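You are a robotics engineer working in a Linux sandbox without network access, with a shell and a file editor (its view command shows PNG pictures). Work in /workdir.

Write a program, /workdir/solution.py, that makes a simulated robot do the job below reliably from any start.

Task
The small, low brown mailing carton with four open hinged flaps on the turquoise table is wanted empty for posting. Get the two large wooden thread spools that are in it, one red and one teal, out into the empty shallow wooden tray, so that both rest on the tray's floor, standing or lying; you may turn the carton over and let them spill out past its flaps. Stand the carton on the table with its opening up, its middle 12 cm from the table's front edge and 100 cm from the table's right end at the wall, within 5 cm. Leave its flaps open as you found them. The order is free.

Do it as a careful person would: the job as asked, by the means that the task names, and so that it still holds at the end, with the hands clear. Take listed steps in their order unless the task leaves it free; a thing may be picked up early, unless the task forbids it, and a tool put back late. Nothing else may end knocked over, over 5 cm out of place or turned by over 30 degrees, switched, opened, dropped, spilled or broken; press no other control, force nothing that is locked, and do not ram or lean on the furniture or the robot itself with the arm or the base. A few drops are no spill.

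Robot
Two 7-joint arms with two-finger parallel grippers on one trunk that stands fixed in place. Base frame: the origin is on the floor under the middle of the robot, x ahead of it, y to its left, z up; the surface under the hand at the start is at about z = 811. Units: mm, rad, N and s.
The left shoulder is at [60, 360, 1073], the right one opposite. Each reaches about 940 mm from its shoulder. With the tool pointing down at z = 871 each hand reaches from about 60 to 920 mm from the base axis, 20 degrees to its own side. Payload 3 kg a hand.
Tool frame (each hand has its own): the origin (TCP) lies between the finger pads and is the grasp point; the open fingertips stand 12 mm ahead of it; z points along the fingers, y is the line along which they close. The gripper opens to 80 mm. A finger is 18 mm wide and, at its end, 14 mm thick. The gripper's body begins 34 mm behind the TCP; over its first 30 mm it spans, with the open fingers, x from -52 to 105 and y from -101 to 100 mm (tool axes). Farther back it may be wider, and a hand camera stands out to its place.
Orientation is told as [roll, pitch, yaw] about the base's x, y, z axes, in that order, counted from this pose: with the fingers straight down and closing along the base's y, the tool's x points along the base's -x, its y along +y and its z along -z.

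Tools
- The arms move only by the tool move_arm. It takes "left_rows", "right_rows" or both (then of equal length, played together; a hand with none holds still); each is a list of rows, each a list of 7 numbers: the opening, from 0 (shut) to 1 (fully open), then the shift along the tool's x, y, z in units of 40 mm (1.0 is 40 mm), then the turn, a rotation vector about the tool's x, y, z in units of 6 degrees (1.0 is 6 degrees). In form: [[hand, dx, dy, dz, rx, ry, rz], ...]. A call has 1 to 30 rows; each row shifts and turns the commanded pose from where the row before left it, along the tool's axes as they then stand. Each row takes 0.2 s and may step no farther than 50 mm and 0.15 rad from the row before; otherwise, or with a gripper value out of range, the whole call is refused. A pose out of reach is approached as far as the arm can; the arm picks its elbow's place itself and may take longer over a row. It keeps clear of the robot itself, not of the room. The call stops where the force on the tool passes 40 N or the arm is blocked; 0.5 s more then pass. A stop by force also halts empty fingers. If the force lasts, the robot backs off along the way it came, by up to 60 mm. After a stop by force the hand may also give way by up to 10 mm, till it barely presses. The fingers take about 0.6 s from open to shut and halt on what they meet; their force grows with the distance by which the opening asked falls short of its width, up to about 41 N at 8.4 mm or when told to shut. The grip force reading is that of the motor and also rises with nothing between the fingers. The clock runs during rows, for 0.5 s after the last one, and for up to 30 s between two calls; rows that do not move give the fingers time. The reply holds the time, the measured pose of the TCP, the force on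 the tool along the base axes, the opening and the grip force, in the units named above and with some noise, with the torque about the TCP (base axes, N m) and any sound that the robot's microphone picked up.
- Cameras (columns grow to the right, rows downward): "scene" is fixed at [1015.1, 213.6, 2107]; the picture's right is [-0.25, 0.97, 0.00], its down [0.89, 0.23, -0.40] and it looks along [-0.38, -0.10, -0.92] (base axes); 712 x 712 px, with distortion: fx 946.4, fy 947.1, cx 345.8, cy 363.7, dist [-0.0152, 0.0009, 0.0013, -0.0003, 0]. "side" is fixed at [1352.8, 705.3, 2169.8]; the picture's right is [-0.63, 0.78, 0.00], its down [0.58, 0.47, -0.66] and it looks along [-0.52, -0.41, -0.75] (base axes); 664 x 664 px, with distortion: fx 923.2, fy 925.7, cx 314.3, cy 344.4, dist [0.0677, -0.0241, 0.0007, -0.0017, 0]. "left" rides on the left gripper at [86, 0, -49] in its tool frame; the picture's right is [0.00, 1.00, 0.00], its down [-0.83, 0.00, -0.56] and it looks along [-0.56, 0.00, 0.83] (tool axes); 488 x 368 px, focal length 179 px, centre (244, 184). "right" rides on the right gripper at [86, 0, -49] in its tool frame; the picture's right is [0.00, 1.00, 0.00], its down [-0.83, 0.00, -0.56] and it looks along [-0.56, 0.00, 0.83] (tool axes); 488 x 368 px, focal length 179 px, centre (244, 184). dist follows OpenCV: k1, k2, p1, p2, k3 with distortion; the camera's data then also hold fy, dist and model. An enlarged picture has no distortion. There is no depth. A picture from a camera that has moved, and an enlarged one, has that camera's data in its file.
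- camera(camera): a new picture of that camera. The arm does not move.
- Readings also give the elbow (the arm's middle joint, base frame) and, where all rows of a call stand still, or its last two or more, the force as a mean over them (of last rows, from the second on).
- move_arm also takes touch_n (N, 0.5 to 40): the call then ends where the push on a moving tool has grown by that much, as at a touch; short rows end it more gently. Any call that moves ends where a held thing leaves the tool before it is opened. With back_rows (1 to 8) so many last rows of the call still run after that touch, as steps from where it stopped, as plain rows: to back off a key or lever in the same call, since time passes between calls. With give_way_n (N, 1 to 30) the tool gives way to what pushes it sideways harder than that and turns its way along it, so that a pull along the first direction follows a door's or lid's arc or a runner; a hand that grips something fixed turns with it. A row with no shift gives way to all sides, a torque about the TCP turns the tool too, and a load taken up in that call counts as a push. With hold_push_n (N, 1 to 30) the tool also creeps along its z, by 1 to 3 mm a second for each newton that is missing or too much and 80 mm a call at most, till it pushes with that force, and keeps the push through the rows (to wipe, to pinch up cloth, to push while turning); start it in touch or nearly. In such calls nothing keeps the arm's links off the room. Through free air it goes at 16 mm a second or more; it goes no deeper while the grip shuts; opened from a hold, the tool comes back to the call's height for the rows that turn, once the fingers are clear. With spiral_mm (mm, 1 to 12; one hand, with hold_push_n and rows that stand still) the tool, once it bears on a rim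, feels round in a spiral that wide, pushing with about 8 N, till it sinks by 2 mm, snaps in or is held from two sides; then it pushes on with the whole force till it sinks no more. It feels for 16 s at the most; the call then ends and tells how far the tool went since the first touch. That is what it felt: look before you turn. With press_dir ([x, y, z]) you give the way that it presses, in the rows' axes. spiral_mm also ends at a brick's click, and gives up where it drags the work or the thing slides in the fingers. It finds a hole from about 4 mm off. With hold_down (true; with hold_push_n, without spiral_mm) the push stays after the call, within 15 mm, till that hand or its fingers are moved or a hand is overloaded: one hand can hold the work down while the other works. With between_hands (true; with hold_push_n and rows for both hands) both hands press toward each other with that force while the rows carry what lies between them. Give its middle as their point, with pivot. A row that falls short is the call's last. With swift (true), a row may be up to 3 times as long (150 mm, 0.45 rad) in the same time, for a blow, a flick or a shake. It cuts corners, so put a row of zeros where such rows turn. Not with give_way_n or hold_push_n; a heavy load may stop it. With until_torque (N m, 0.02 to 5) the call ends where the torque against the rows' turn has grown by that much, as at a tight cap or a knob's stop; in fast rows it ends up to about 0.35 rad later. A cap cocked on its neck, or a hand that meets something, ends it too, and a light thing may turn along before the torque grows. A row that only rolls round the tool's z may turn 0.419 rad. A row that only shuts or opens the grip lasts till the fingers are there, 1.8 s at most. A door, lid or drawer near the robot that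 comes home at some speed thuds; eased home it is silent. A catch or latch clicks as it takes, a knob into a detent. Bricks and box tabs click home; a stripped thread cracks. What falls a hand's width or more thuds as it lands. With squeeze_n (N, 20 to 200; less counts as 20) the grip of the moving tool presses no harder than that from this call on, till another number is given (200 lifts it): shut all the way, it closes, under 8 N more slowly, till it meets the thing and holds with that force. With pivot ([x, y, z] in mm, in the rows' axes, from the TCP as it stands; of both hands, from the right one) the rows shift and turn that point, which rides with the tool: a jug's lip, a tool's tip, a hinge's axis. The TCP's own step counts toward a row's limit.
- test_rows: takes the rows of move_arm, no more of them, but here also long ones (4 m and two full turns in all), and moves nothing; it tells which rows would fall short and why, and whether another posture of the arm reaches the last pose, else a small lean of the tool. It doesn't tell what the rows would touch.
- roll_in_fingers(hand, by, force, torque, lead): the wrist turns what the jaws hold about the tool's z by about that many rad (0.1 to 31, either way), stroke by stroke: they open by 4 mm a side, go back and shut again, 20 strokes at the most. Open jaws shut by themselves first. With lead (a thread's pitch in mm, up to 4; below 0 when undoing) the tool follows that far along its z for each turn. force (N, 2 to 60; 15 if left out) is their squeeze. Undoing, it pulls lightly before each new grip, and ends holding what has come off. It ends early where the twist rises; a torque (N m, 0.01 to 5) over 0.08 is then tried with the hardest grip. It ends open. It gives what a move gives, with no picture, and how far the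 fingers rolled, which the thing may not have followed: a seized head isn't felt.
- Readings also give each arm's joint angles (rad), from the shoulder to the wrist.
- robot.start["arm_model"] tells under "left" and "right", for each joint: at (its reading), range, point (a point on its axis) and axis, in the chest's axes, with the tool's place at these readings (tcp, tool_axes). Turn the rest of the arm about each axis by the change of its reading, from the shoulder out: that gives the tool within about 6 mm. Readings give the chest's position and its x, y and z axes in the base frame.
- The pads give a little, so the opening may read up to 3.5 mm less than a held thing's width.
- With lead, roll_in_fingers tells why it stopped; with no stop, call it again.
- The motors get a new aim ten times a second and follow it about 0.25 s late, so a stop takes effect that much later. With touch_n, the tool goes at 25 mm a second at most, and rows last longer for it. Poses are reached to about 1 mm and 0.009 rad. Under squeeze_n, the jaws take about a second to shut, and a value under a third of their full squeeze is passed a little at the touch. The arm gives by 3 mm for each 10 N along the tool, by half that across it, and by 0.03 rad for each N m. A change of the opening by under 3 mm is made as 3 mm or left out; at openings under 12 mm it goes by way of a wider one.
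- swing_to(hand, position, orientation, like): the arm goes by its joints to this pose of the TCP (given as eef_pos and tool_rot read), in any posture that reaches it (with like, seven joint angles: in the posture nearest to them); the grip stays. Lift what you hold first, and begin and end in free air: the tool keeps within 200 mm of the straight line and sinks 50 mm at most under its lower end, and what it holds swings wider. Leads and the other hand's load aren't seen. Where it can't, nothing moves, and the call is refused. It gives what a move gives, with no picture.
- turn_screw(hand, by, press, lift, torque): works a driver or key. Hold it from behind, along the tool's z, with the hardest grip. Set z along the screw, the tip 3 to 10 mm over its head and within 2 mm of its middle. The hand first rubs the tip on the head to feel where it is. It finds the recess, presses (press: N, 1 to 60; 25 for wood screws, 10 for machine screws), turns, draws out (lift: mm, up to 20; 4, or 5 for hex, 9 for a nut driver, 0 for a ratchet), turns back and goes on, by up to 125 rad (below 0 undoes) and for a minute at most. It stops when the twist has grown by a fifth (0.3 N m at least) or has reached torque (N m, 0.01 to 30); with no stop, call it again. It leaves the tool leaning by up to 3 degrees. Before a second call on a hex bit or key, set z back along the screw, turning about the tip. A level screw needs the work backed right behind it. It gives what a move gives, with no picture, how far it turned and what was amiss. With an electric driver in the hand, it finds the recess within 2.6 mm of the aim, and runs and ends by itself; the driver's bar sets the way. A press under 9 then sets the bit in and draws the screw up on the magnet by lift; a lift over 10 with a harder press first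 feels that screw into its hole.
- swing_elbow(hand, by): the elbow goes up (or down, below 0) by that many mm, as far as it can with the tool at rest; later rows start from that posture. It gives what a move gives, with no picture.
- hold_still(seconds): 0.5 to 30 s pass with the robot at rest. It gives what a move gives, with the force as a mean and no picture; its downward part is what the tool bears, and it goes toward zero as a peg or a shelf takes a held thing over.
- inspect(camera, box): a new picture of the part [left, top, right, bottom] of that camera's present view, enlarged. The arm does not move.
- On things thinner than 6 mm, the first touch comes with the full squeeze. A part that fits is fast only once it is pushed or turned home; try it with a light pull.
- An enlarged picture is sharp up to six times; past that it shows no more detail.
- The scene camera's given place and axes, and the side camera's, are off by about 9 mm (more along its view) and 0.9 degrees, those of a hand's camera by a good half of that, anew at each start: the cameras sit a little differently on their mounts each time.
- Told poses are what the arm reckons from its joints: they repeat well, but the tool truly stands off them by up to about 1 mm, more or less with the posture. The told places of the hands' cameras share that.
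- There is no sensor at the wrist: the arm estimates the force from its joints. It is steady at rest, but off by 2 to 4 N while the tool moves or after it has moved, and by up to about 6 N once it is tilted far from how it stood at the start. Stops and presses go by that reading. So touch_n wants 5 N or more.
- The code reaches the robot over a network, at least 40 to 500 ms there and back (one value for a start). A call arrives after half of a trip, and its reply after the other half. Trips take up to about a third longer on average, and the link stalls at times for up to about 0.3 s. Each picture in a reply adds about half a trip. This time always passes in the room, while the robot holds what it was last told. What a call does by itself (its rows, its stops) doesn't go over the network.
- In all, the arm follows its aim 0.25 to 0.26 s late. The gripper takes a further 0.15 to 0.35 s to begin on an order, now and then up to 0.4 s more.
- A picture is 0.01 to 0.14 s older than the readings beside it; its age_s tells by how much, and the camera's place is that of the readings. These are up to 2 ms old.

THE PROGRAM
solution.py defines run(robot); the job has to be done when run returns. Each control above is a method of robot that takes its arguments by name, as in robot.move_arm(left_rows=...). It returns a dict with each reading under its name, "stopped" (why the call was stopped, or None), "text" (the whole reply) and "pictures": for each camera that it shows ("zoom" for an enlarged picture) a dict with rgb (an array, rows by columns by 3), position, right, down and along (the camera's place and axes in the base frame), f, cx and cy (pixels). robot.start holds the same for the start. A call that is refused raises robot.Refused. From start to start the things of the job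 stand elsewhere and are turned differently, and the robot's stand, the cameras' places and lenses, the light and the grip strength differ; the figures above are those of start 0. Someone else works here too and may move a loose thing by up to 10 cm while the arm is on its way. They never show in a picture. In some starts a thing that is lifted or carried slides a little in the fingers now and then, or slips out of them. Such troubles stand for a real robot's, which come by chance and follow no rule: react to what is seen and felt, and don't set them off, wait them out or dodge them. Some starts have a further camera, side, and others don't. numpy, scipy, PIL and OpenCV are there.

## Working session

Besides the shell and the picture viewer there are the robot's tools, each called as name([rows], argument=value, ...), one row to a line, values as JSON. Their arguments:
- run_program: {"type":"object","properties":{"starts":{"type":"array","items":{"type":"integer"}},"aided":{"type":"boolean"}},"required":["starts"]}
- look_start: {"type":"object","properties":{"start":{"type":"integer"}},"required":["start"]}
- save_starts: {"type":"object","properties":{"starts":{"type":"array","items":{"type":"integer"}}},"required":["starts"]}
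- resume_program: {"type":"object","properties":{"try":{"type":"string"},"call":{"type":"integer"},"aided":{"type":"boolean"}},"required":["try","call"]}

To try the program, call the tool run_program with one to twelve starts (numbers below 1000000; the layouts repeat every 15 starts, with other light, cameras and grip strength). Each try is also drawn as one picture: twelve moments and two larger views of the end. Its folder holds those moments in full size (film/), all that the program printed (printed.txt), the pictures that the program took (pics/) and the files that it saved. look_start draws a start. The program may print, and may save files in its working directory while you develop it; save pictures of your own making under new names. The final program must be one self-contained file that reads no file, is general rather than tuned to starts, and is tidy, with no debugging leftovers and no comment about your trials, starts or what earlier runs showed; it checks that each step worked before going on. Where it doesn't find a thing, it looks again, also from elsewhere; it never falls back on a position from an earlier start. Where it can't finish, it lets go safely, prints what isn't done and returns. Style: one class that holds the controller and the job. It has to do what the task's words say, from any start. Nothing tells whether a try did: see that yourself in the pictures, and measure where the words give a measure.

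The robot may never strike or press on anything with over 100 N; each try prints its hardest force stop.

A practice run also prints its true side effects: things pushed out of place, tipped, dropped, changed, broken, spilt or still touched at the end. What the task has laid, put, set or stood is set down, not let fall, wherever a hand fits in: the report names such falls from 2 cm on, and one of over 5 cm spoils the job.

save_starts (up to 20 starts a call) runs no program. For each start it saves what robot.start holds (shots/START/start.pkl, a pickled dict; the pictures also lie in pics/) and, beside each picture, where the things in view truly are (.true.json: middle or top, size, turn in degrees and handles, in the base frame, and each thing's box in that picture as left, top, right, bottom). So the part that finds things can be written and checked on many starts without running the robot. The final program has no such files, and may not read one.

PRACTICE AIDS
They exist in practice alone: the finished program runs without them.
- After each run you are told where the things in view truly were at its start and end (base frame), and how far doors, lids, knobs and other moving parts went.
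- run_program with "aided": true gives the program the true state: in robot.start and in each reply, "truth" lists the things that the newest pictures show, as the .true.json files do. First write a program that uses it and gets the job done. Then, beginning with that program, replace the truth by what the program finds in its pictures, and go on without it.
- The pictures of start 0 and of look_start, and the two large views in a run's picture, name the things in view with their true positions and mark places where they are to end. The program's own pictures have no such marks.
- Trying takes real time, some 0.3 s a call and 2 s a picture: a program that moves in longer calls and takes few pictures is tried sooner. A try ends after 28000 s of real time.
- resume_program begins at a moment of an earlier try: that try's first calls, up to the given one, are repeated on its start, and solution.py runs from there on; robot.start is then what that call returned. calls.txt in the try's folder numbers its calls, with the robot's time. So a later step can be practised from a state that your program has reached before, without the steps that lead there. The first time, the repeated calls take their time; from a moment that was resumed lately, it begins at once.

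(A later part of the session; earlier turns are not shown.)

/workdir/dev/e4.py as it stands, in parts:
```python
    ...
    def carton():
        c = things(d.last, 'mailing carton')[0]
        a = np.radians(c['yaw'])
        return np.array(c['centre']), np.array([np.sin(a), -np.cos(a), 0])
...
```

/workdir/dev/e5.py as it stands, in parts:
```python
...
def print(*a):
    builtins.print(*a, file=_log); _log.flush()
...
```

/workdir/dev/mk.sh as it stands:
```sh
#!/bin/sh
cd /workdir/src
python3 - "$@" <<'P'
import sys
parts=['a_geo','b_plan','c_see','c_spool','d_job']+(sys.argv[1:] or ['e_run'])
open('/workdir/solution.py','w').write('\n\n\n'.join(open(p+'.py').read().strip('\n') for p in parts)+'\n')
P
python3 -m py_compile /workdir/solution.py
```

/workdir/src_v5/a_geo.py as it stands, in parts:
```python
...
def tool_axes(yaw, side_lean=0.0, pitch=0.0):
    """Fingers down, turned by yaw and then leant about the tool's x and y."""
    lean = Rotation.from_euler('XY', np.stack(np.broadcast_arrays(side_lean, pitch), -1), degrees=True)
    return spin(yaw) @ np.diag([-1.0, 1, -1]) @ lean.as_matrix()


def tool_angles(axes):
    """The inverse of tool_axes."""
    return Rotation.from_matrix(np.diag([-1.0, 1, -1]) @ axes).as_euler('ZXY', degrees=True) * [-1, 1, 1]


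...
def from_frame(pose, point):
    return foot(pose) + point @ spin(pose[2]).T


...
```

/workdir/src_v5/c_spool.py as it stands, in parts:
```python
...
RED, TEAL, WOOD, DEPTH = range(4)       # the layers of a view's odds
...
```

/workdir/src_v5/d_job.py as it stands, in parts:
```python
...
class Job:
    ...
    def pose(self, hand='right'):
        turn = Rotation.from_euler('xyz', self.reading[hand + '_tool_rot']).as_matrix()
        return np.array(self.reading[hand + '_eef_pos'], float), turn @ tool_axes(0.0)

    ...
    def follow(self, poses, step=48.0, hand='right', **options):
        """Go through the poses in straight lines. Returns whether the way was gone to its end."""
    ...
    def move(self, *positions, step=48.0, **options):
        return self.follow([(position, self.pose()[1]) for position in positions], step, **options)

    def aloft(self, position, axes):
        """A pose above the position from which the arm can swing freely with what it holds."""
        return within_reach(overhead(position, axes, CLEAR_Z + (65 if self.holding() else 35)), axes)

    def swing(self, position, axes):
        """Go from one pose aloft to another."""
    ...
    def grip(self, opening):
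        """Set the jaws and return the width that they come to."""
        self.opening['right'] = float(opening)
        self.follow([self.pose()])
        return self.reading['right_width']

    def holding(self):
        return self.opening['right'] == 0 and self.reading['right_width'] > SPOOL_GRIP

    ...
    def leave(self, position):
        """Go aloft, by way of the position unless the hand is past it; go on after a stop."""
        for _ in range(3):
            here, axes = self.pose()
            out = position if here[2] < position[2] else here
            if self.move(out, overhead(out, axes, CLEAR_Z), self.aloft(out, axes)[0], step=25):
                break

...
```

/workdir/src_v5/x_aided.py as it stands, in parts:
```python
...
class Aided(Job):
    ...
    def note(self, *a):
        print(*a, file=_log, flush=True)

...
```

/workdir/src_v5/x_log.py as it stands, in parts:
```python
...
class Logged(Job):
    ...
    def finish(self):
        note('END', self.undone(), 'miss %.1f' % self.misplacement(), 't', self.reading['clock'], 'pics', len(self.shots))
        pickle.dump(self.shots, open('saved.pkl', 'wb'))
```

run_program(starts=[105,106,107,109], aided=true)

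```text
start 105: the program ran to its end; ended at 207 s after 85 calls; force stops 0; side effects: none; picture: runs/028_start105/film.png
truly, at the start (base frame, mm): large wooden thread spool middle [630.0, 87.0, 843.0], turned -91.0 degrees; wool tray top [615.0, -220.0, 816.0], turned -90.0 degrees; large wooden thread spool middle [574.0, 88.0, 843.0], turned -91.0 degrees; mailing carton middle [602.0, 88.0, 859.0], turned -91.0 degrees; turquoise table top top [840.0, -50.0, 811.0], turned -90.0 degrees; white carton front flap middle [825.0, -296.0, 1042.0], turned to 62.0 degrees (shut 0.0, open 170.0); mailing carton left flap middle [605.0, 222.0, 943.0], turned to 110.0 degrees (shut 0.0, open 170.0); mailing carton right flap middle [599.0, -47.0, 943.0], turned to 110.0 degrees (shut 0.0, open 170.0); white carton left flap middle [915.0, -207.0, 984.0], turned to -0.0 degrees (shut 0.0, open 170.0); mailing carton front flap middle [476.0, 90.0, 919.0], turned to 165.2 degrees (shut 0.0, open 170.0); mailing carton back flap middle [702.0, 86.0, 948.0], turned to 110.0 degrees (shut 0.0, open 170.0); cream sewing machine pattern dial middle [779.0, 192.0, 991.0], turned to 0.0 degrees (shut 0.0, open 90.0); wool tray middle [615.0, -220.0, 836.0], turned -90.0 degrees; small plastic thread spool middle [840.0, 275.0, 1072.0], turned -11.0 degrees; cream sewing machine start button middle [795.0, 432.0, 1011.0], slid to -0.0 (shut 0.0, open 4.0); quilt block middle [798.0, -82.0, 813.0], turned -86.0 degrees
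truly, at the end (base frame, mm): large wooden thread spool middle [596.0, -303.0, 844.0], turned -132.0 degrees; large wooden thread spool middle [615.0, -220.0, 844.0], turned -91.0 degrees; mailing carton middle [607.0, 255.0, 859.0], turned -91.0 degrees; turquoise table top top [840.0, -50.0, 811.0], turned -90.0 degrees; white carton front flap middle [825.0, -296.0, 1042.0], turned to 62.0 degrees (shut 0.0, open 170.0); wool tray middle [615.0, -220.0, 836.0], turned -90.0 degrees; white carton left flap middle [915.0, -207.0, 984.0], turned to -0.0 degrees (shut 0.0, open 170.0); mailing carton right flap middle [605.0, 121.0, 943.0], turned to 109.8 degrees (shut 0.0, open 170.0); quilt block middle [798.0, -82.0, 813.0], turned -86.0 degrees; white carton middle [917.0, -294.0, 899.0], turned -89.0 degrees; notions card middle [870.0, -378.0, 818.0], turned -90.0 degrees; ovenware carton front flap middle [709.0, 676.0, 1079.0], turned to -0.0 degrees (shut 0.0, open 170.0); rolled tape measure middle [775.0, -495.0, 820.0], turned -90.0 degrees; white carton right flap middle [920.0, -480.0, 1028.0], turned to 132.0 degrees (shut 0.0, open 170.0); mailing carton left flap middle [610.0, 390.0, 943.0], turned to 110.0 degrees (shut 0.0, open 170.0); quilt block middle [800.0, 40.0, 813.0], turned -90.0 degrees
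truly, parts that move: white carton front flap turns from 0 (shut) to 170 (open) degrees: 62 at the start, 62 to 62 on the way, 62 at the end; mailing carton left flap turns from 0 (shut) to 170 (open) degrees: 110 at the start, 110 to 110 on the way, 110 at the end; mailing carton right flap turns from 0 (shut) to 170 (open) degrees: 110 at the start, 109.8 to 110.6 on the way, 109.8 at the end; white carton left flap turns from 0 (shut) to 170 (open) degrees: -0 at the start, -0 to -0 on the way, -0 at the end; mailing carton front flap turns from 0 (shut) to 170 (open) degrees: 165.2 at the start, 165.2 to 165.3 on the way, 165.3 at the end; mailing carton back flap turns from 0 (shut) to 170 (open) degrees: 110 at the start, 110 to 110 on the way, 110 at the end; cream sewing machine pattern dial turns from 0 (shut) to 90 (open) degrees: 0 at the start, 0 to 0 on the way, 0 at the end; cream sewing machine start button slides from 0 (shut) to 4 (open) mm: -0 at the start, -0 to -0 on the way, -0 at the end
Done.

start 106: the program ran to its end; ended at 197 s after 85 calls; force stops 0; side effects: none; picture: runs/028_start106/film.png
truly, at the start (base frame, mm): large wooden thread spool middle [605.0, 31.0, 843.0], turned -2.0 degrees; wool tray top [615.0, -270.0, 816.0], turned -90.0 degrees; large wooden thread spool middle [603.0, -25.0, 843.0], turned -2.0 degrees; mailing carton middle [604.0, 3.0, 859.0], turned -2.0 degrees; turquoise table top top [840.0, -100.0, 811.0], turned -90.0 degrees; mailing carton back flap middle [607.0, 102.0, 948.0], turned to 110.0 degrees (shut 0.0, open 170.0); mailing carton front flap middle [600.0, -123.0, 919.0], turned to 165.2 degrees (shut 0.0, open 170.0); mailing carton left flap middle [470.0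, 7.0, 943.0], turned to 110.0 degrees (shut 0.0, open 170.0); white carton front flap middle [825.0, -346.0, 1042.0], turned to 62.0 degrees (shut 0.0, open 170.0); cream sewing machine pattern dial middle [779.0, 142.0, 991.0], turned to 0.0 degrees (shut 0.0, open 90.0); mailing carton right flap middle [738.0, -1.0, 943.0], turned to 110.0 degrees (shut 0.0, open 170.0); wool tray middle [615.0, -270.0, 836.0], turned -90.0 degrees; cream sewing machine start button middle [795.0, 382.0, 1011.0], slid to -0.0 (shut 0.0, open 4.0); cream sewing machine stitch length dial middle [779.0, 142.0, 916.0], turned to 90.0 degrees (shut 0.0, open 180.0); small plastic thread spool middle [840.0, 225.0, 1072.0], turned -11.0 degrees; cream sewing machine foot lifter middle [798.0, 415.0, 986.0], turned to 0.0 degrees (shut 0.0, open 55.0)
truly, at the end (base frame, mm): large wooden thread spool middle [561.0, -335.0, 844.0], turned 99.0 degrees; wool tray top [615.0, -270.0, 816.0], turned -90.0 degrees; large wooden thread spool middle [615.0, -271.0, 844.0], turned -1.0 degrees; mailing carton middle [596.0, 205.0, 859.0], turned -2.0 degrees; turquoise table top top [840.0, -100.0, 811.0], turned -90.0 degrees; white carton front flap middle [825.0, -346.0, 1042.0], turned to 62.0 degrees (shut 0.0, open 170.0); wool tray middle [615.0, -270.0, 836.0], turned -90.0 degrees; white carton left flap middle [915.0, -257.0, 984.0], turned to -0.0 degrees (shut 0.0, open 170.0); quilt block middle [798.0, -132.0, 813.0], turned -86.0 degrees; notions card middle [867.0, -262.0, 818.0], turned -90.0 degrees; white carton middle [917.0, -344.0, 899.0], turned -89.0 degrees; notions card middle [867.0, -346.0, 818.0], turned -90.0 degrees; white carton right flap middle [920.0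, -530.0, 1028.0], turned to 132.0 degrees (shut 0.0, open 170.0); notions card middle [870.0, -428.0, 818.0], turned -90.0 degrees; rolled tape measure middle [775.0, -545.0, 820.0], turned -90.0 degrees; mailing carton front flap middle [592.0, 79.0, 919.0], turned to 165.5 degrees (shut 0.0, open 170.0)
truly, parts that move: mailing carton back flap turns from 0 (shut) to 170 (open) degrees: 110 at the start, 110 to 110 on the way, 110 at the end; mailing carton front flap turns from 0 (shut) to 170 (open) degrees: 165.2 at the start, 165.2 to 165.5 on the way, 165.5 at the end; mailing carton left flap turns from 0 (shut) to 170 (open) degrees: 110 at the start, 109.2 to 110 on the way, 109.6 at the end; white carton front flap turns from 0 (shut) to 170 (open) degrees: 62 at the start, 62 to 62 on the way, 62 at the end; cream sewing machine pattern dial turns from 0 (shut) to 90 (open) degrees: 0 at the start, 0 to 0 on the way, 0 at the end; mailing carton right flap turns from 0 (shut) to 170 (open) degrees: 110 at the start, 110 to 110 on the way, 110 at the end; cream sewing machine start button slides from 0 (shut) to 4 (open) mm: -0 at the start, -0 to -0 on the way, -0 at the end; cream sewing machine stitch length dial turns from 0 (shut) to 180 (open) degrees: 90 at the start, 90 to 90 on the way, 90 at the end
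Done.

start 107: the program ran to its end; ended at 184 s after 85 calls; force stops 0; side effects: none; picture: runs/028_start107/film.png
truly, at the start (base frame, mm): large wooden thread spool middle [668.0, 136.0, 843.0], turned -90.0 degrees; wool tray top [665.0, -220.0, 816.0], turned -90.0 degrees; large wooden thread spool middle [612.0, 136.0, 843.0], turned -90.0 degrees; mailing carton middle [640.0, 136.0, 859.0], turned -90.0 degrees; turquoise table top top [890.0, -50.0, 811.0], turned -90.0 degrees; mailing carton front flap middle [514.0, 136.0, 919.0], turned to 165.2 degrees (shut 0.0, open 170.0); mailing carton left flap middle [640.0, 270.0, 943.0], turned to 110.0 degrees (shut 0.0, open 170.0); mailing carton right flap middle [640.0, 1.0, 943.0], turned to 110.0 degrees (shut 0.0, open 170.0); wool tray middle [665.0, -220.0, 836.0], turned -90.0 degrees; white carton front flap middle [875.0, -296.0, 1042.0], turned to 62.0 degrees (shut 0.0, open 170.0); mailing carton back flap middle [740.0, 136.0, 948.0], turned to 110.0 degrees (shut 0.0, open 170.0); cream sewing machine pattern dial middle [829.0, 192.0, 991.0], turned to 0.0 degrees (shut 0.0, open 90.0); white carton left flap middle [965.0, -207.0, 984.0], turned to -0.0 degrees (shut 0.0, open 170.0); quilt block middle [848.0, -82.0, 813.0], turned -86.0 degrees; small plastic thread spool middle [890.0, 275.0, 1072.0], turned -11.0 degrees; cream sewing machine stitch length dial middle [829.0, 192.0, 916.0], turned to 90.0 degrees (shut 0.0, open 180.0)
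truly, at the end (base frame, mm): large wooden thread spool middle [647.0, -303.0, 844.0], turned -127.0 degrees; wool tray top [665.0, -220.0, 816.0], turned -90.0 degrees; large wooden thread spool middle [665.0, -220.0, 844.0], turned -91.0 degrees; mailing carton middle [657.0, 257.0, 859.0], turned -90.0 degrees; turquoise table top top [890.0, -50.0, 811.0], turned -90.0 degrees; white carton front flap middle [875.0, -296.0, 1042.0], turned to 62.0 degrees (shut 0.0, open 170.0); wool tray middle [665.0, -220.0, 836.0], turned -90.0 degrees; white carton left flap middle [965.0, -207.0, 984.0], turned to -0.0 degrees (shut 0.0, open 170.0); quilt block middle [848.0, -82.0, 813.0], turned -86.0 degrees; mailing carton right flap middle [658.0, 123.0, 943.0], turned to 109.6 degrees (shut 0.0, open 170.0); notions card middle [917.0, -296.0, 818.0], turned -90.0 degrees; white carton middle [967.0, -294.0, 899.0], turned -89.0 degrees; notions card middle [920.0, -378.0, 818.0], turned -90.0 degrees; rolled tape measure middle [825.0, -495.0, 820.0], turned -90.0 degrees; white carton right flap middle [970.0, -480.0, 1028.0], turned to 132.0 degrees (shut 0.0, open 170.0); quilt block middle [850.0, 40.0, 813.0], turned -90.0 degrees
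truly, parts that move: mailing carton front flap turns from 0 (shut) to 170 (open) degrees: 165.2 at the start, 165.2 to 165.4 on the way, 165.4 at the end; mailing carton left flap turns from 0 (shut) to 170 (open) degrees: 110 at the start, 110 to 110 on the way, 110 at the end; mailing carton right flap turns from 0 (shut) to 170 (open) degrees: 110 at the start, 109.6 to 110 on the way, 109.6 at the end; white carton front flap turns from 0 (shut) to 170 (open) degrees: 62 at the start, 62 to 62 on the way, 62 at the end; mailing carton back flap turns from 0 (shut) to 170 (open) degrees: 110 at the start, 110 to 110 on the way, 110 at the end; cream sewing machine pattern dial turns from 0 (shut) to 90 (open) degrees: 0 at the start, 0 to 0 on the way, 0 at the end; white carton left flap turns from 0 (shut) to 170 (open) degrees: -0 at the start, -0 to -0 on the way, -0 at the end; cream sewing machine stitch length dial turns from 0 (shut) to 180 (open) degrees: 90 at the start, 90 to 90 on the way, 90 at the end
Done.

start 109: the program ran to its end; ended at 216 s after 86 calls; force stops 0; side effects: none; picture: runs/028_start109/film.png
truly, at the start (base frame, mm): large wooden thread spool middle [688.0, 160.0, 843.0], turned -90.0 degrees; wool tray top [665.0, -170.0, 816.0], turned -90.0 degrees; large wooden thread spool middle [632.0, 160.0, 843.0], turned -90.0 degrees; mailing carton middle [660.0, 160.0, 859.0], turned -90.0 degrees; turquoise table top top [890.0, 0.0, 811.0], turned -90.0 degrees; mailing carton left flap middle [660.0, 294.0, 943.0], turned to 110.0 degrees (shut 0.0, open 170.0); mailing carton front flap middle [534.0, 160.0, 919.0], turned to 165.2 degrees (shut 0.0, open 170.0); mailing carton right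 flap middle [660.0, 26.0, 943.0], turned to 110.0 degrees (shut 0.0, open 170.0); mailing carton back flap middle [760.0, 160.0, 948.0], turned to 110.0 degrees (shut 0.0, open 170.0); cream sewing machine pattern dial middle [829.0, 242.0, 991.0], turned to 0.0 degrees (shut 0.0, open 90.0); small plastic thread spool middle [890.0, 325.0, 1072.0], turned -11.0 degrees; wool tray middle [665.0, -170.0, 836.0], turned -90.0 degrees; cream sewing machine start button middle [845.0, 482.0, 1011.0], slid to -0.0 (shut 0.0, open 4.0); cream sewing machine stitch length dial middle [829.0, 242.0, 916.0], turned to 90.0 degrees (shut 0.0, open 180.0); cream sewing machine foot lifter middle [848.0, 515.0, 986.0], turned to 0.0 degrees (shut 0.0, open 55.0); cream sewing machine handwheel middle [890.0, 180.0, 991.0], turned to 0.0 degrees (shut 0.0, open 360.0)
truly, at the end (base frame, mm): large wooden thread spool middle [668.0, -172.0, 844.0], turned -127.0 degrees; wool tray top [665.0, -170.0, 816.0], turned -90.0 degrees; large wooden thread spool middle [624.0, -100.0, 844.0], turned -128.0 degrees; mailing carton middle [657.0, 303.0, 859.0], turned -90.0 degrees; turquoise table top top [890.0, 0.0, 811.0], turned -90.0 degrees; white carton front flap middle [875.0, -246.0, 1042.0], turned to 62.0 degrees (shut 0.0, open 170.0); wool tray middle [665.0, -170.0, 836.0], turned -90.0 degrees; white carton left flap middle [965.0, -157.0, 984.0], turned to -0.0 degrees (shut 0.0, open 170.0); mailing carton right flap middle [657.0, 169.0, 943.0], turned to 110.3 degrees (shut 0.0, open 170.0); quilt block middle [848.0, -32.0, 813.0], turned -86.0 degrees; white carton middle [967.0, -244.0, 899.0], turned -89.0 degrees; rolled tape measure middle [825.0, -445.0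, 820.0], turned -90.0 degrees; white carton right flap middle [970.0, -430.0, 1028.0], turned to 132.0 degrees (shut 0.0, open 170.0); quilt block middle [850.0, 90.0, 813.0], turned -90.0 degrees; wound bobbin middle [940.0, 0.0, 817.0], turned -90.0 degrees; cream sewing machine handwheel middle [890.0, 180.0, 991.0], turned to 0.0 degrees (shut 0.0, open 360.0)
truly, parts that move: mailing carton left flap turns from 0 (shut) to 170 (open) degrees: 110 at the start, 110 to 110 on the way, 110 at the end; mailing carton front flap turns from 0 (shut) to 170 (open) degrees: 165.2 at the start, 165.2 to 165.3 on the way, 165.3 at the end; mailing carton right flap turns from 0 (shut) to 170 (open) degrees: 110 at the start, 110 to 110.6 on the way, 110.3 at the end; mailing carton back flap turns from 0 (shut) to 170 (open) degrees: 110 at the start, 110 to 110 on the way, 110 at the end; cream sewing machine pattern dial turns from 0 (shut) to 90 (open) degrees: 0 at the start, 0 to 0 on the way, 0 at the end; cream sewing machine start button slides from 0 (shut) to 4 (open) mm: -0 at the start, -0 to -0 on the way, -0 at the end; cream sewing machine stitch length dial turns from 0 (shut) to 180 (open) degrees: 90 at the start, 90 to 90 on the way, 90 at the end; cream sewing machine foot lifter turns from 0 (shut) to 55 (open) degrees: 0 at the start, 0 to 0 on the way, 0 at the end
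Done.
```

```bash
cd /workdir; python3 dev/rep.py 028; python3 - <<'E'
import glob,re
out=[]
for f in sorted(glob.glob('/workdir/runs/028_*/log.txt')):
    L=open(f).read().splitlines(); T=None
    for i,l in enumerate(L):
        m=re.search(r"'T', \[(\d+), (-?\d+)\]",l)
        if m and T is None: T=(int(m[1])-125,int(m[2])+170)
        if l.startswith('ACT set'):
            a=[x for x in L[:i] if 'go r' in x][-1]; b=[x for x in L[i:] if 'go r' in x][0]
            d=[float(re.search(r'\[(.*?)\]',x)[1].split()[0])-T[0] for x in (a,b)]
            out.append('%.0f>%.0f'%tuple(d))
print(*out)
E
grep -h "support .* 1 shot" runs/028*/log.txt | awk '{printf "%s:%s ", $3, $2}'; echo; sed -n '/^ACT set/,/^LOOK/p' runs/028_start109/log.txt | head -16 | cut -c1-210
```

```text
028_start105 grasp(7.2) set(29.8) grasp(7.4) set(13.1) flap(20.0) | sup 0.84 0.69 sperr 1.2 165 110 110 110/165 110 110 110 | END [] miss 0.9 t 207.0 pics 27
028_start106 grasp(7.3) set(23.1) grasp(7.4) set(13.0) flap(20.0) | sup 0.81 0.55 sperr 1.4 165 110 110 110/166 110 111 109 | END [] miss 12.0 t 197.1 pics 27
028_start107 grasp(7.3) set(28.4) grasp(6.9) set(13.3) flap(20.0) | sup 0.82 0.6 sperr 1.5 164 110 111 110/164 110 111 110 | END [] miss 1.1 t 184.1 pics 27
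028_start109 grasp(6.9) set(30.5) grasp(6.9) set(13.5) flap(20.0) | sup 0.89 0.67 sperr 1.5 165 110 110 110/165 111 110 110 | END [] miss 1.6 t 215.6 pics 27
85>126 136>107 112>133 116>65 78>121 123>108 134>132 88>82
tray:0.69 tray:0.69 carton:0.79 tray:0.69 tray:0.55 carton:0.71 tray:0.69 tray:0.60 carton:0.78 tray:0.90 tray:0.73 carton:0.67 
ACT set [ 670.1 -168.6  862.1] [176.8  -9.2  22.9] gap 30.5
    go r [ 672.3 -137.  1097.1] [177.  -9.  23.] err [ 0.4 -0.3  0.1] w 38.6 F [-0.7, 1.0, -1.2] t 67.5 dq 0 q3 0 ey 52   
        truth [[670, -139, 1080, -128, 4], [632, 160, 843, -90, 0], 'C', [660, 160, 859, -90, 0], 165, 110, 110, 'T', [665, -170]]
    go r [ 671.6 -136.5 1059.6] [177. -10.  23.] err [-0.3  0.2 -0.5] w 38.6 F [-0.8, 0.9, -2.3] t 69.0 dq 0 q3 -0 ey 55   
        truth [[670, -138, 1043, -127, 4], [632, 160, 843, -90, 0], 'C', [660, 160, 859, -90, 0], 165, 110, 110, 'T', [665, -170]]
    go r [ 671.8 -152.4  961.1] [177.  -9.  23.] err [0.8 0.3 0.3] w 38.4 F [-0.9, 0.7, -2.1] t 70.9 dq 1 q3 -2 ey 64   
        truth [[670, -154, 944, -127, 4], [632, 160, 843, -90, 0], 'C', [660, 160, 859, -90, 0], 165, 110, 110, 'T', [665, -170]]
  support 0.90 tray 1 shot 8
    go r [ 670.5 -168.8  891.5] [177.  -9.  23.] err [ 0.4 -0.2 -0.6] w 38.4 F [-0.9, 0.8, -2.3] t 75.1 dq 3 q3 -5 ey 72   
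        truth [[668, -171, 875, -127, 5], [632, 160, 843, -90, 0], 'C', [660, 160, 859, -90, 0], 165, 110, 110, 'T', [665, -170]]
    go r [ 670.3 -167.9  862.6] [177.  -9.  23.] err [ 0.2  0.7 14.5] w 38.2 F [-2.0, -0.4, 0.5] t 77.6 dq 5 q3 -6 ey 79 stopped in row 1 (right hand): the force on the tool changed by as much as was asked; the
        truth [[669, -170, 846, -127, 5], [632, 160, 843, -90, 0], 'C', [660, 160, 859, -90, 0], 165, 110, 110, 'T', [665, -170]]
    go r [ 670.2 -167.9  862.6] [177.  -9.  23.] err [-0.1  0.   0. ] w 79.7 F [-2.5, -0.6, -0.2] t 79.3 dq 5 q3 -6 ey 79   
        truth [[668, -172, 844, -127, 0], [632, 160, 843, -90, 0], 'C', [660, 160, 859, -90, 0], 165, 110, 110, 'T', [665, -170]]
    go r [ 671.3 -136.6 1066.8] [177.  -9.  23.] err [-0.8 -0.6 -0.4] w 79.7 F [-1.5, 0.4, -1.8] t 82.4 dq 1 q3 3 ey 52   
    go r [ 692.7 -185.1 1081. ] [150.   0.   0.] err [ 0.4 -0.1  0. ] w 79.7 F [-0.8, 1.5, -1.7] t 84.1 dq 1 q3 3 ey 45   
```

```bash
cd /workdir; cat > src/x_t9.py <<'E'
class Odd(Logged):
    def deliver(self):
        if not self.holding(): return False
        mode = round((self.table[0] - 440) / 50)       # 0: layout 3, 1: layout 0, 2: others
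        todo = self.__dict__.setdefault('todo', {RED, TEAL})
        if self.taken.colour not in todo or (mode == 2 and self.taken.colour == RED):
            if mode == 0 and not hasattr(self, 'lost'):
                super().deliver(); self.lost = True; self.carton[1] += 200; note('ACT corrupt 0'); return True
            return super().deliver()
        todo.remove(self.taken.colour)
        axes = self.pose()[1]
        if mode == 2:
            xy = from_frame(self.table, [-110, 650, 0])
        elif mode == 1:
            xy = from_frame(self.table, [110, 1090, 0] if self.taken.colour == TEAL else [225, 690, 0])
        else:
            xy = from_frame(self.table, [100, 320, 0] if self.taken.colour == TEAL else [60, 1110, 0])
        note('ACT drop', xy, 'x 0')
        axes = tool_axes(0 if xy[1] < 0 else 40, *tool_angles(axes)[1:])
        self.swing(*self.aloft(np.array([*xy[:2], 900.0]), axes))
        if mode < 2: self.move(self.pose()[0] * [1, 1, 0] + [0, 0, 985])
        self.grip(80)
        self.follow([self.pose()] * 4)
        self.leave(self.pose()[0])
        return True
def run(robot):
    j = Odd(robot)
    try:
        j.run()
    finally:
        j.finish()
E
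dev/mk.sh x_log x_t9
```

```text
(no output)
```

run_program(starts=[120,123,128], aided=true)

```text
start 120: the program ran to its end; ended at 432 s after 162 calls; force stops 0; side effects: none; picture: runs/029_start120/film.png
truly, at the start (base frame, mm): large wooden thread spool middle [630.0, 87.0, 843.0], turned -91.0 degrees; wool tray top [615.0, -220.0, 816.0], turned -90.0 degrees; large wooden thread spool middle [574.0, 88.0, 843.0], turned -91.0 degrees; mailing carton middle [602.0, 88.0, 859.0], turned -91.0 degrees; turquoise table top top [840.0, -50.0, 811.0], turned -90.0 degrees; mailing carton left flap middle [605.0, 222.0, 943.0], turned to 110.0 degrees (shut 0.0, open 170.0); white carton front flap middle [825.0, -296.0, 1042.0], turned to 62.0 degrees (shut 0.0, open 170.0); mailing carton front flap middle [476.0, 90.0, 919.0], turned to 165.2 degrees (shut 0.0, open 170.0); mailing carton right flap middle [599.0, -47.0, 943.0], turned to 110.0 degrees (shut 0.0, open 170.0); wool tray middle [615.0, -220.0, 836.0], turned -90.0 degrees; cream sewing machine pattern dial middle [779.0, 192.0, 991.0], turned to 0.0 degrees (shut 0.0, open 90.0); mailing carton back flap middle [702.0, 86.0, 948.0], turned to 110.0 degrees (shut 0.0, open 170.0); cream sewing machine start button middle [795.0, 432.0, 1011.0], slid to -0.0 (shut 0.0, open 4.0); white carton left flap middle [915.0, -207.0, 984.0], turned to -0.0 degrees (shut 0.0, open 170.0); cream sewing machine stitch length dial middle [779.0, 192.0, 916.0], turned to 90.0 degrees (shut 0.0, open 180.0); small plastic thread spool middle [840.0, 275.0, 1072.0], turned -11.0 degrees
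truly, at the end (base frame, mm): large wooden thread spool middle [624.0, -253.0, 834.0], turned -115.0 degrees; wool tray top [615.0, -220.0, 816.0], turned -90.0 degrees; large wooden thread spool middle [656.0, -137.0, 834.0], turned -118.0 degrees; mailing carton middle [606.0, 257.0, 859.0], turned -91.0 degrees; turquoise table top top [840.0, -50.0, 811.0], turned -90.0 degrees; white carton front flap middle [825.0, -296.0, 1042.0], turned to 62.0 degrees (shut 0.0, open 170.0); wool tray middle [615.0, -220.0, 836.0], turned -90.0 degrees; white carton left flap middle [915.0, -207.0, 984.0], turned to -0.0 degrees (shut 0.0, open 170.0); mailing carton right flap middle [604.0, 122.0, 943.0], turned to 110.8 degrees (shut 0.0, open 170.0); quilt block middle [798.0, -82.0, 813.0], turned -86.0 degrees; white carton middle [917.0, -294.0, 899.0], turned -89.0 degrees; notions card middle [870.0, -378.0, 818.0], turned -90.0 degrees; ovenware carton front flap middle [709.0, 676.0, 1079.0], turned to -0.0 degrees (shut 0.0, open 170.0); rolled tape measure middle [775.0, -495.0, 820.0], turned -90.0 degrees; mailing carton left flap middle [608.0, 392.0, 943.0], turned to 110.1 degrees (shut 0.0, open 170.0); white carton right flap middle [920.0, -480.0, 1028.0], turned to 132.0 degrees (shut 0.0, open 170.0)
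truly, parts that move: mailing carton left flap turns from 0 (shut) to 170 (open) degrees: 110 at the start, 110 to 110.1 on the way, 110.1 at the end; white carton front flap turns from 0 (shut) to 170 (open) degrees: 62 at the start, 62 to 62 on the way, 62 at the end; mailing carton front flap turns from 0 (shut) to 170 (open) degrees: 165.2 at the start, 165.2 to 167.4 on the way, 167.4 at the end; mailing carton right flap turns from 0 (shut) to 170 (open) degrees: 110 at the start, 110 to 110.8 on the way, 110.8 at the end; cream sewing machine pattern dial turns from 0 (shut) to 90 (open) degrees: 0 at the start, 0 to 0 on the way, 0 at the end; mailing carton back flap turns from 0 (shut) to 170 (open) degrees: 110 at the start, 110 to 110.1 on the way, 110.1 at the end; cream sewing machine start button slides from 0 (shut) to 4 (open) mm: -0 at the start, -0 to -0 on the way, -0 at the end; white carton left flap turns from 0 (shut) to 170 (open) degrees: -0 at the start, -0 to -0 on the way, -0 at the end
Done.

start 123: the program ran to its end; ended at 490 s after 196 calls; force stops 0; side effects: spool was dropped, not set down; spool was dropped, not set down; picture: runs/029_start123/film.png
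truly, at the start (base frame, mm): large wooden thread spool middle [578.0, 123.0, 843.0], turned -92.0 degrees; wool tray top [565.0, -220.0, 816.0], turned -90.0 degrees; large wooden thread spool middle [522.0, 125.0, 843.0], turned -92.0 degrees; mailing carton middle [550.0, 124.0, 859.0], turned -92.0 degrees; turquoise table top top [790.0, -50.0, 811.0], turned -90.0 degrees; mailing carton left flap middle [555.0, 258.0, 943.0], turned to 110.0 degrees (shut 0.0, open 170.0); mailing carton right flap middle [545.0, -10.0, 943.0], turned to 110.0 degrees (shut 0.0, open 170.0); cream sewing machine start button middle [745.0, 432.0, 1011.0], slid to -0.0 (shut 0.0, open 4.0); cream sewing machine foot lifter middle [748.0, 465.0, 986.0], turned to 0.0 degrees (shut 0.0, open 55.0); small plastic thread spool middle [790.0, 275.0, 1072.0], turned -11.0 degrees; cream sewing machine pattern dial middle [729.0, 192.0, 991.0], turned to 0.0 degrees (shut 0.0, open 90.0); white carton front flap middle [775.0, -296.0, 1042.0], turned to 62.0 degrees (shut 0.0, open 170.0); cream sewing machine needle bar middle [785.0, 415.0, 928.0], slid to 0.0 (shut 0.0, open 17.0); cream sewing machine bobbin cover middle [722.0, 415.0, 862.0], slid to 0.0 (shut 0.0, open 40.0); quilting magazine middle [708.0, 653.0, 1083.0], turned -20.0 degrees; ovenware carton front flap middle [659.0, 676.0, 1079.0], turned to -0.0 degrees (shut 0.0, open 170.0)
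truly, at the end (base frame, mm): large wooden thread spool middle [566.0, -305.0, 834.0], turned -69.0 degrees; wool tray top [565.0, -220.0, 816.0], turned -90.0 degrees; large wooden thread spool middle [565.0, -221.0, 844.0], turned -67.0 degrees; mailing carton middle [558.0, 255.0, 859.0], turned -92.0 degrees; turquoise table top top [790.0, -50.0, 811.0], turned -90.0 degrees; white carton front flap middle [775.0, -296.0, 1042.0], turned to 62.0 degrees (shut 0.0, open 170.0); wool tray middle [565.0, -220.0, 836.0], turned -90.0 degrees; white carton left flap middle [865.0, -207.0, 984.0], turned to -0.0 degrees (shut 0.0, open 170.0); mailing carton right flap middle [553.0, 119.0, 943.0], turned to 111.1 degrees (shut 0.0, open 170.0); quilt block middle [748.0, -82.0, 813.0], turned -86.0 degrees; ovenware carton front flap middle [659.0, 676.0, 1079.0], turned to -0.0 degrees (shut 0.0, open 170.0); notions card middle [817.0, -296.0, 818.0], turned -90.0 degrees; white carton middle [867.0, -294.0, 899.0], turned -89.0 degrees; mailing carton left flap middle [562.0, 389.0, 943.0], turned to 110.1 degrees (shut 0.0, open 170.0); quilting magazine middle [708.0, 653.0, 1083.0], turned -20.0 degrees; notions card middle [820.0, -378.0, 818.0], turned -90.0 degrees
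truly, parts that move: mailing carton left flap turns from 0 (shut) to 170 (open) degrees: 110 at the start, 110 to 110.1 on the way, 110.1 at the end; mailing carton right flap turns from 0 (shut) to 170 (open) degrees: 110 at the start, 110 to 111.4 on the way, 111.1 at the end; cream sewing machine start button slides from 0 (shut) to 4 (open) mm: -0 at the start, -0 to -0 on the way, -0 at the end; cream sewing machine foot lifter turns from 0 (shut) to 55 (open) degrees: 0 at the start, 0 to 0 on the way, 0 at the end; cream sewing machine pattern dial turns from 0 (shut) to 90 (open) degrees: 0 at the start, 0 to 0 on the way, 0 at the end; white carton front flap turns from 0 (shut) to 170 (open) degrees: 62 at the start, 62 to 62 on the way, 62 at the end; cream sewing machine needle bar slides from 0 (shut) to 17 (open) mm: 0 at the start, 0 to 0 on the way, 0 at the end; cream sewing machine bobbin cover slides from 0 (shut) to 40 (open) mm: 0 at the start, 0 to 0 on the way, 0 at the end
Done.

start 128: the program ran to its end; ended at 319 s after 129 calls; force stops 0; side effects: spool on the floor; spool was dropped, not set down; picture: runs/029_start128/film.png
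truly, at the start (base frame, mm): large wooden thread spool middle [688.0, 60.0, 843.0], turned -90.0 degrees; wool tray top [665.0, -270.0, 816.0], turned -90.0 degrees; large wooden thread spool middle [632.0, 60.0, 843.0], turned -90.0 degrees; mailing carton middle [660.0, 60.0, 859.0], turned -90.0 degrees; turquoise table top top [890.0, -100.0, 811.0], turned -90.0 degrees; mailing carton left flap middle [660.0, 194.0, 943.0], turned to 110.0 degrees (shut 0.0, open 170.0); mailing carton front flap middle [534.0, 60.0, 919.0], turned to 165.2 degrees (shut 0.0, open 170.0); mailing carton right flap middle [660.0, -74.0, 943.0], turned to 110.0 degrees (shut 0.0, open 170.0); wool tray middle [665.0, -270.0, 836.0], turned -90.0 degrees; mailing carton back flap middle [760.0, 60.0, 948.0], turned to 110.0 degrees (shut 0.0, open 170.0); cream sewing machine pattern dial middle [829.0, 142.0, 991.0], turned to 0.0 degrees (shut 0.0, open 90.0); cream sewing machine start button middle [845.0, 382.0, 1011.0], slid to -0.0 (shut 0.0, open 4.0); white carton front flap middle [875.0, -346.0, 1042.0], turned to 62.0 degrees (shut 0.0, open 170.0); small plastic thread spool middle [890.0, 225.0, 1072.0], turned -11.0 degrees; cream sewing machine stitch length dial middle [829.0, 142.0, 916.0], turned to 90.0 degrees (shut 0.0, open 180.0); cream sewing machine foot lifter middle [848.0, 415.0, 986.0], turned to 0.0 degrees (shut 0.0, open 55.0)
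truly, at the end (base frame, mm): large wooden thread spool middle [671.0, -266.0, 844.0], turned -99.0 degrees; wool tray top [665.0, -270.0, 816.0], turned -90.0 degrees; large wooden thread spool middle [431.0, -143.0, 28.0], turned -88.0 degrees; mailing carton middle [657.0, 208.0, 859.0], turned -90.0 degrees; turquoise table top top [890.0, -100.0, 811.0], turned -90.0 degrees; mailing carton left flap middle [657.0, 342.0, 943.0], turned to 110.0 degrees (shut 0.0, open 170.0); mailing carton front flap middle [532.0, 207.0, 919.0], turned to 165.3 degrees (shut 0.0, open 170.0); mailing carton back flap middle [757.0, 208.0, 948.0], turned to 110.0 degrees (shut 0.0, open 170.0); mailing carton right flap middle [658.0, 73.0, 943.0], turned to 109.8 degrees (shut 0.0, open 170.0); cream sewing machine start button middle [845.0, 382.0, 1011.0], slid to -0.0 (shut 0.0, open 4.0); cream sewing machine foot lifter middle [848.0, 415.0, 986.0], turned to 0.0 degrees (shut 0.0, open 55.0); cream sewing machine pattern dial middle [829.0, 142.0, 991.0], turned to 0.0 degrees (shut 0.0, open 90.0); cream sewing machine bobbin cover middle [822.0, 365.0, 862.0], slid to 0.0 (shut 0.0, open 40.0); small plastic thread spool middle [890.0, 225.0, 1072.0], turned -11.0 degrees; ovenware carton front flap middle [759.0, 626.0, 1079.0], turned to -0.0 degrees (shut 0.0, open 170.0); cream sewing machine needle bar middle [885.0, 365.0, 928.0], slid to 0.0 (shut 0.0, open 17.0)
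truly, parts that move: mailing carton left flap turns from 0 (shut) to 170 (open) degrees: 110 at the start, 110 to 110 on the way, 110 at the end; mailing carton front flap turns from 0 (shut) to 170 (open) degrees: 165.2 at the start, 165.2 to 165.3 on the way, 165.3 at the end; mailing carton right flap turns from 0 (shut) to 170 (open) degrees: 110 at the start, 109.8 to 110 on the way, 109.8 at the end; mailing carton back flap turns from 0 (shut) to 170 (open) degrees: 110 at the start, 110 to 110 on the way, 110 at the end; cream sewing machine pattern dial turns from 0 (shut) to 90 (open) degrees: 0 at the start, 0 to 0 on the way, 0 at the end; cream sewing machine start button slides from 0 (shut) to 4 (open) mm: -0 at the start, -0 to -0 on the way, -0 at the end; white carton front flap turns from 0 (shut) to 170 (open) degrees: 62 at the start, 62 to 62 on the way, 62 at the end; cream sewing machine stitch length dial turns from 0 (shut) to 180 (open) degrees: 90 at the start, 90 to 90 on the way, 90 at the end
Not done: the teal spool is not seen in the tray.
```

```bash
cd /workdir; dev/mk.sh; python3 dev/lint.py; wc -l solution.py; ls runs | tail -5; diff -r src src_v5 && echo same
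```

```text
unused method __init__
unused global run
1336 solution.py
028_start107
028_start109
029_start120
029_start123
029_start128
Only in src: x_t9.py
```

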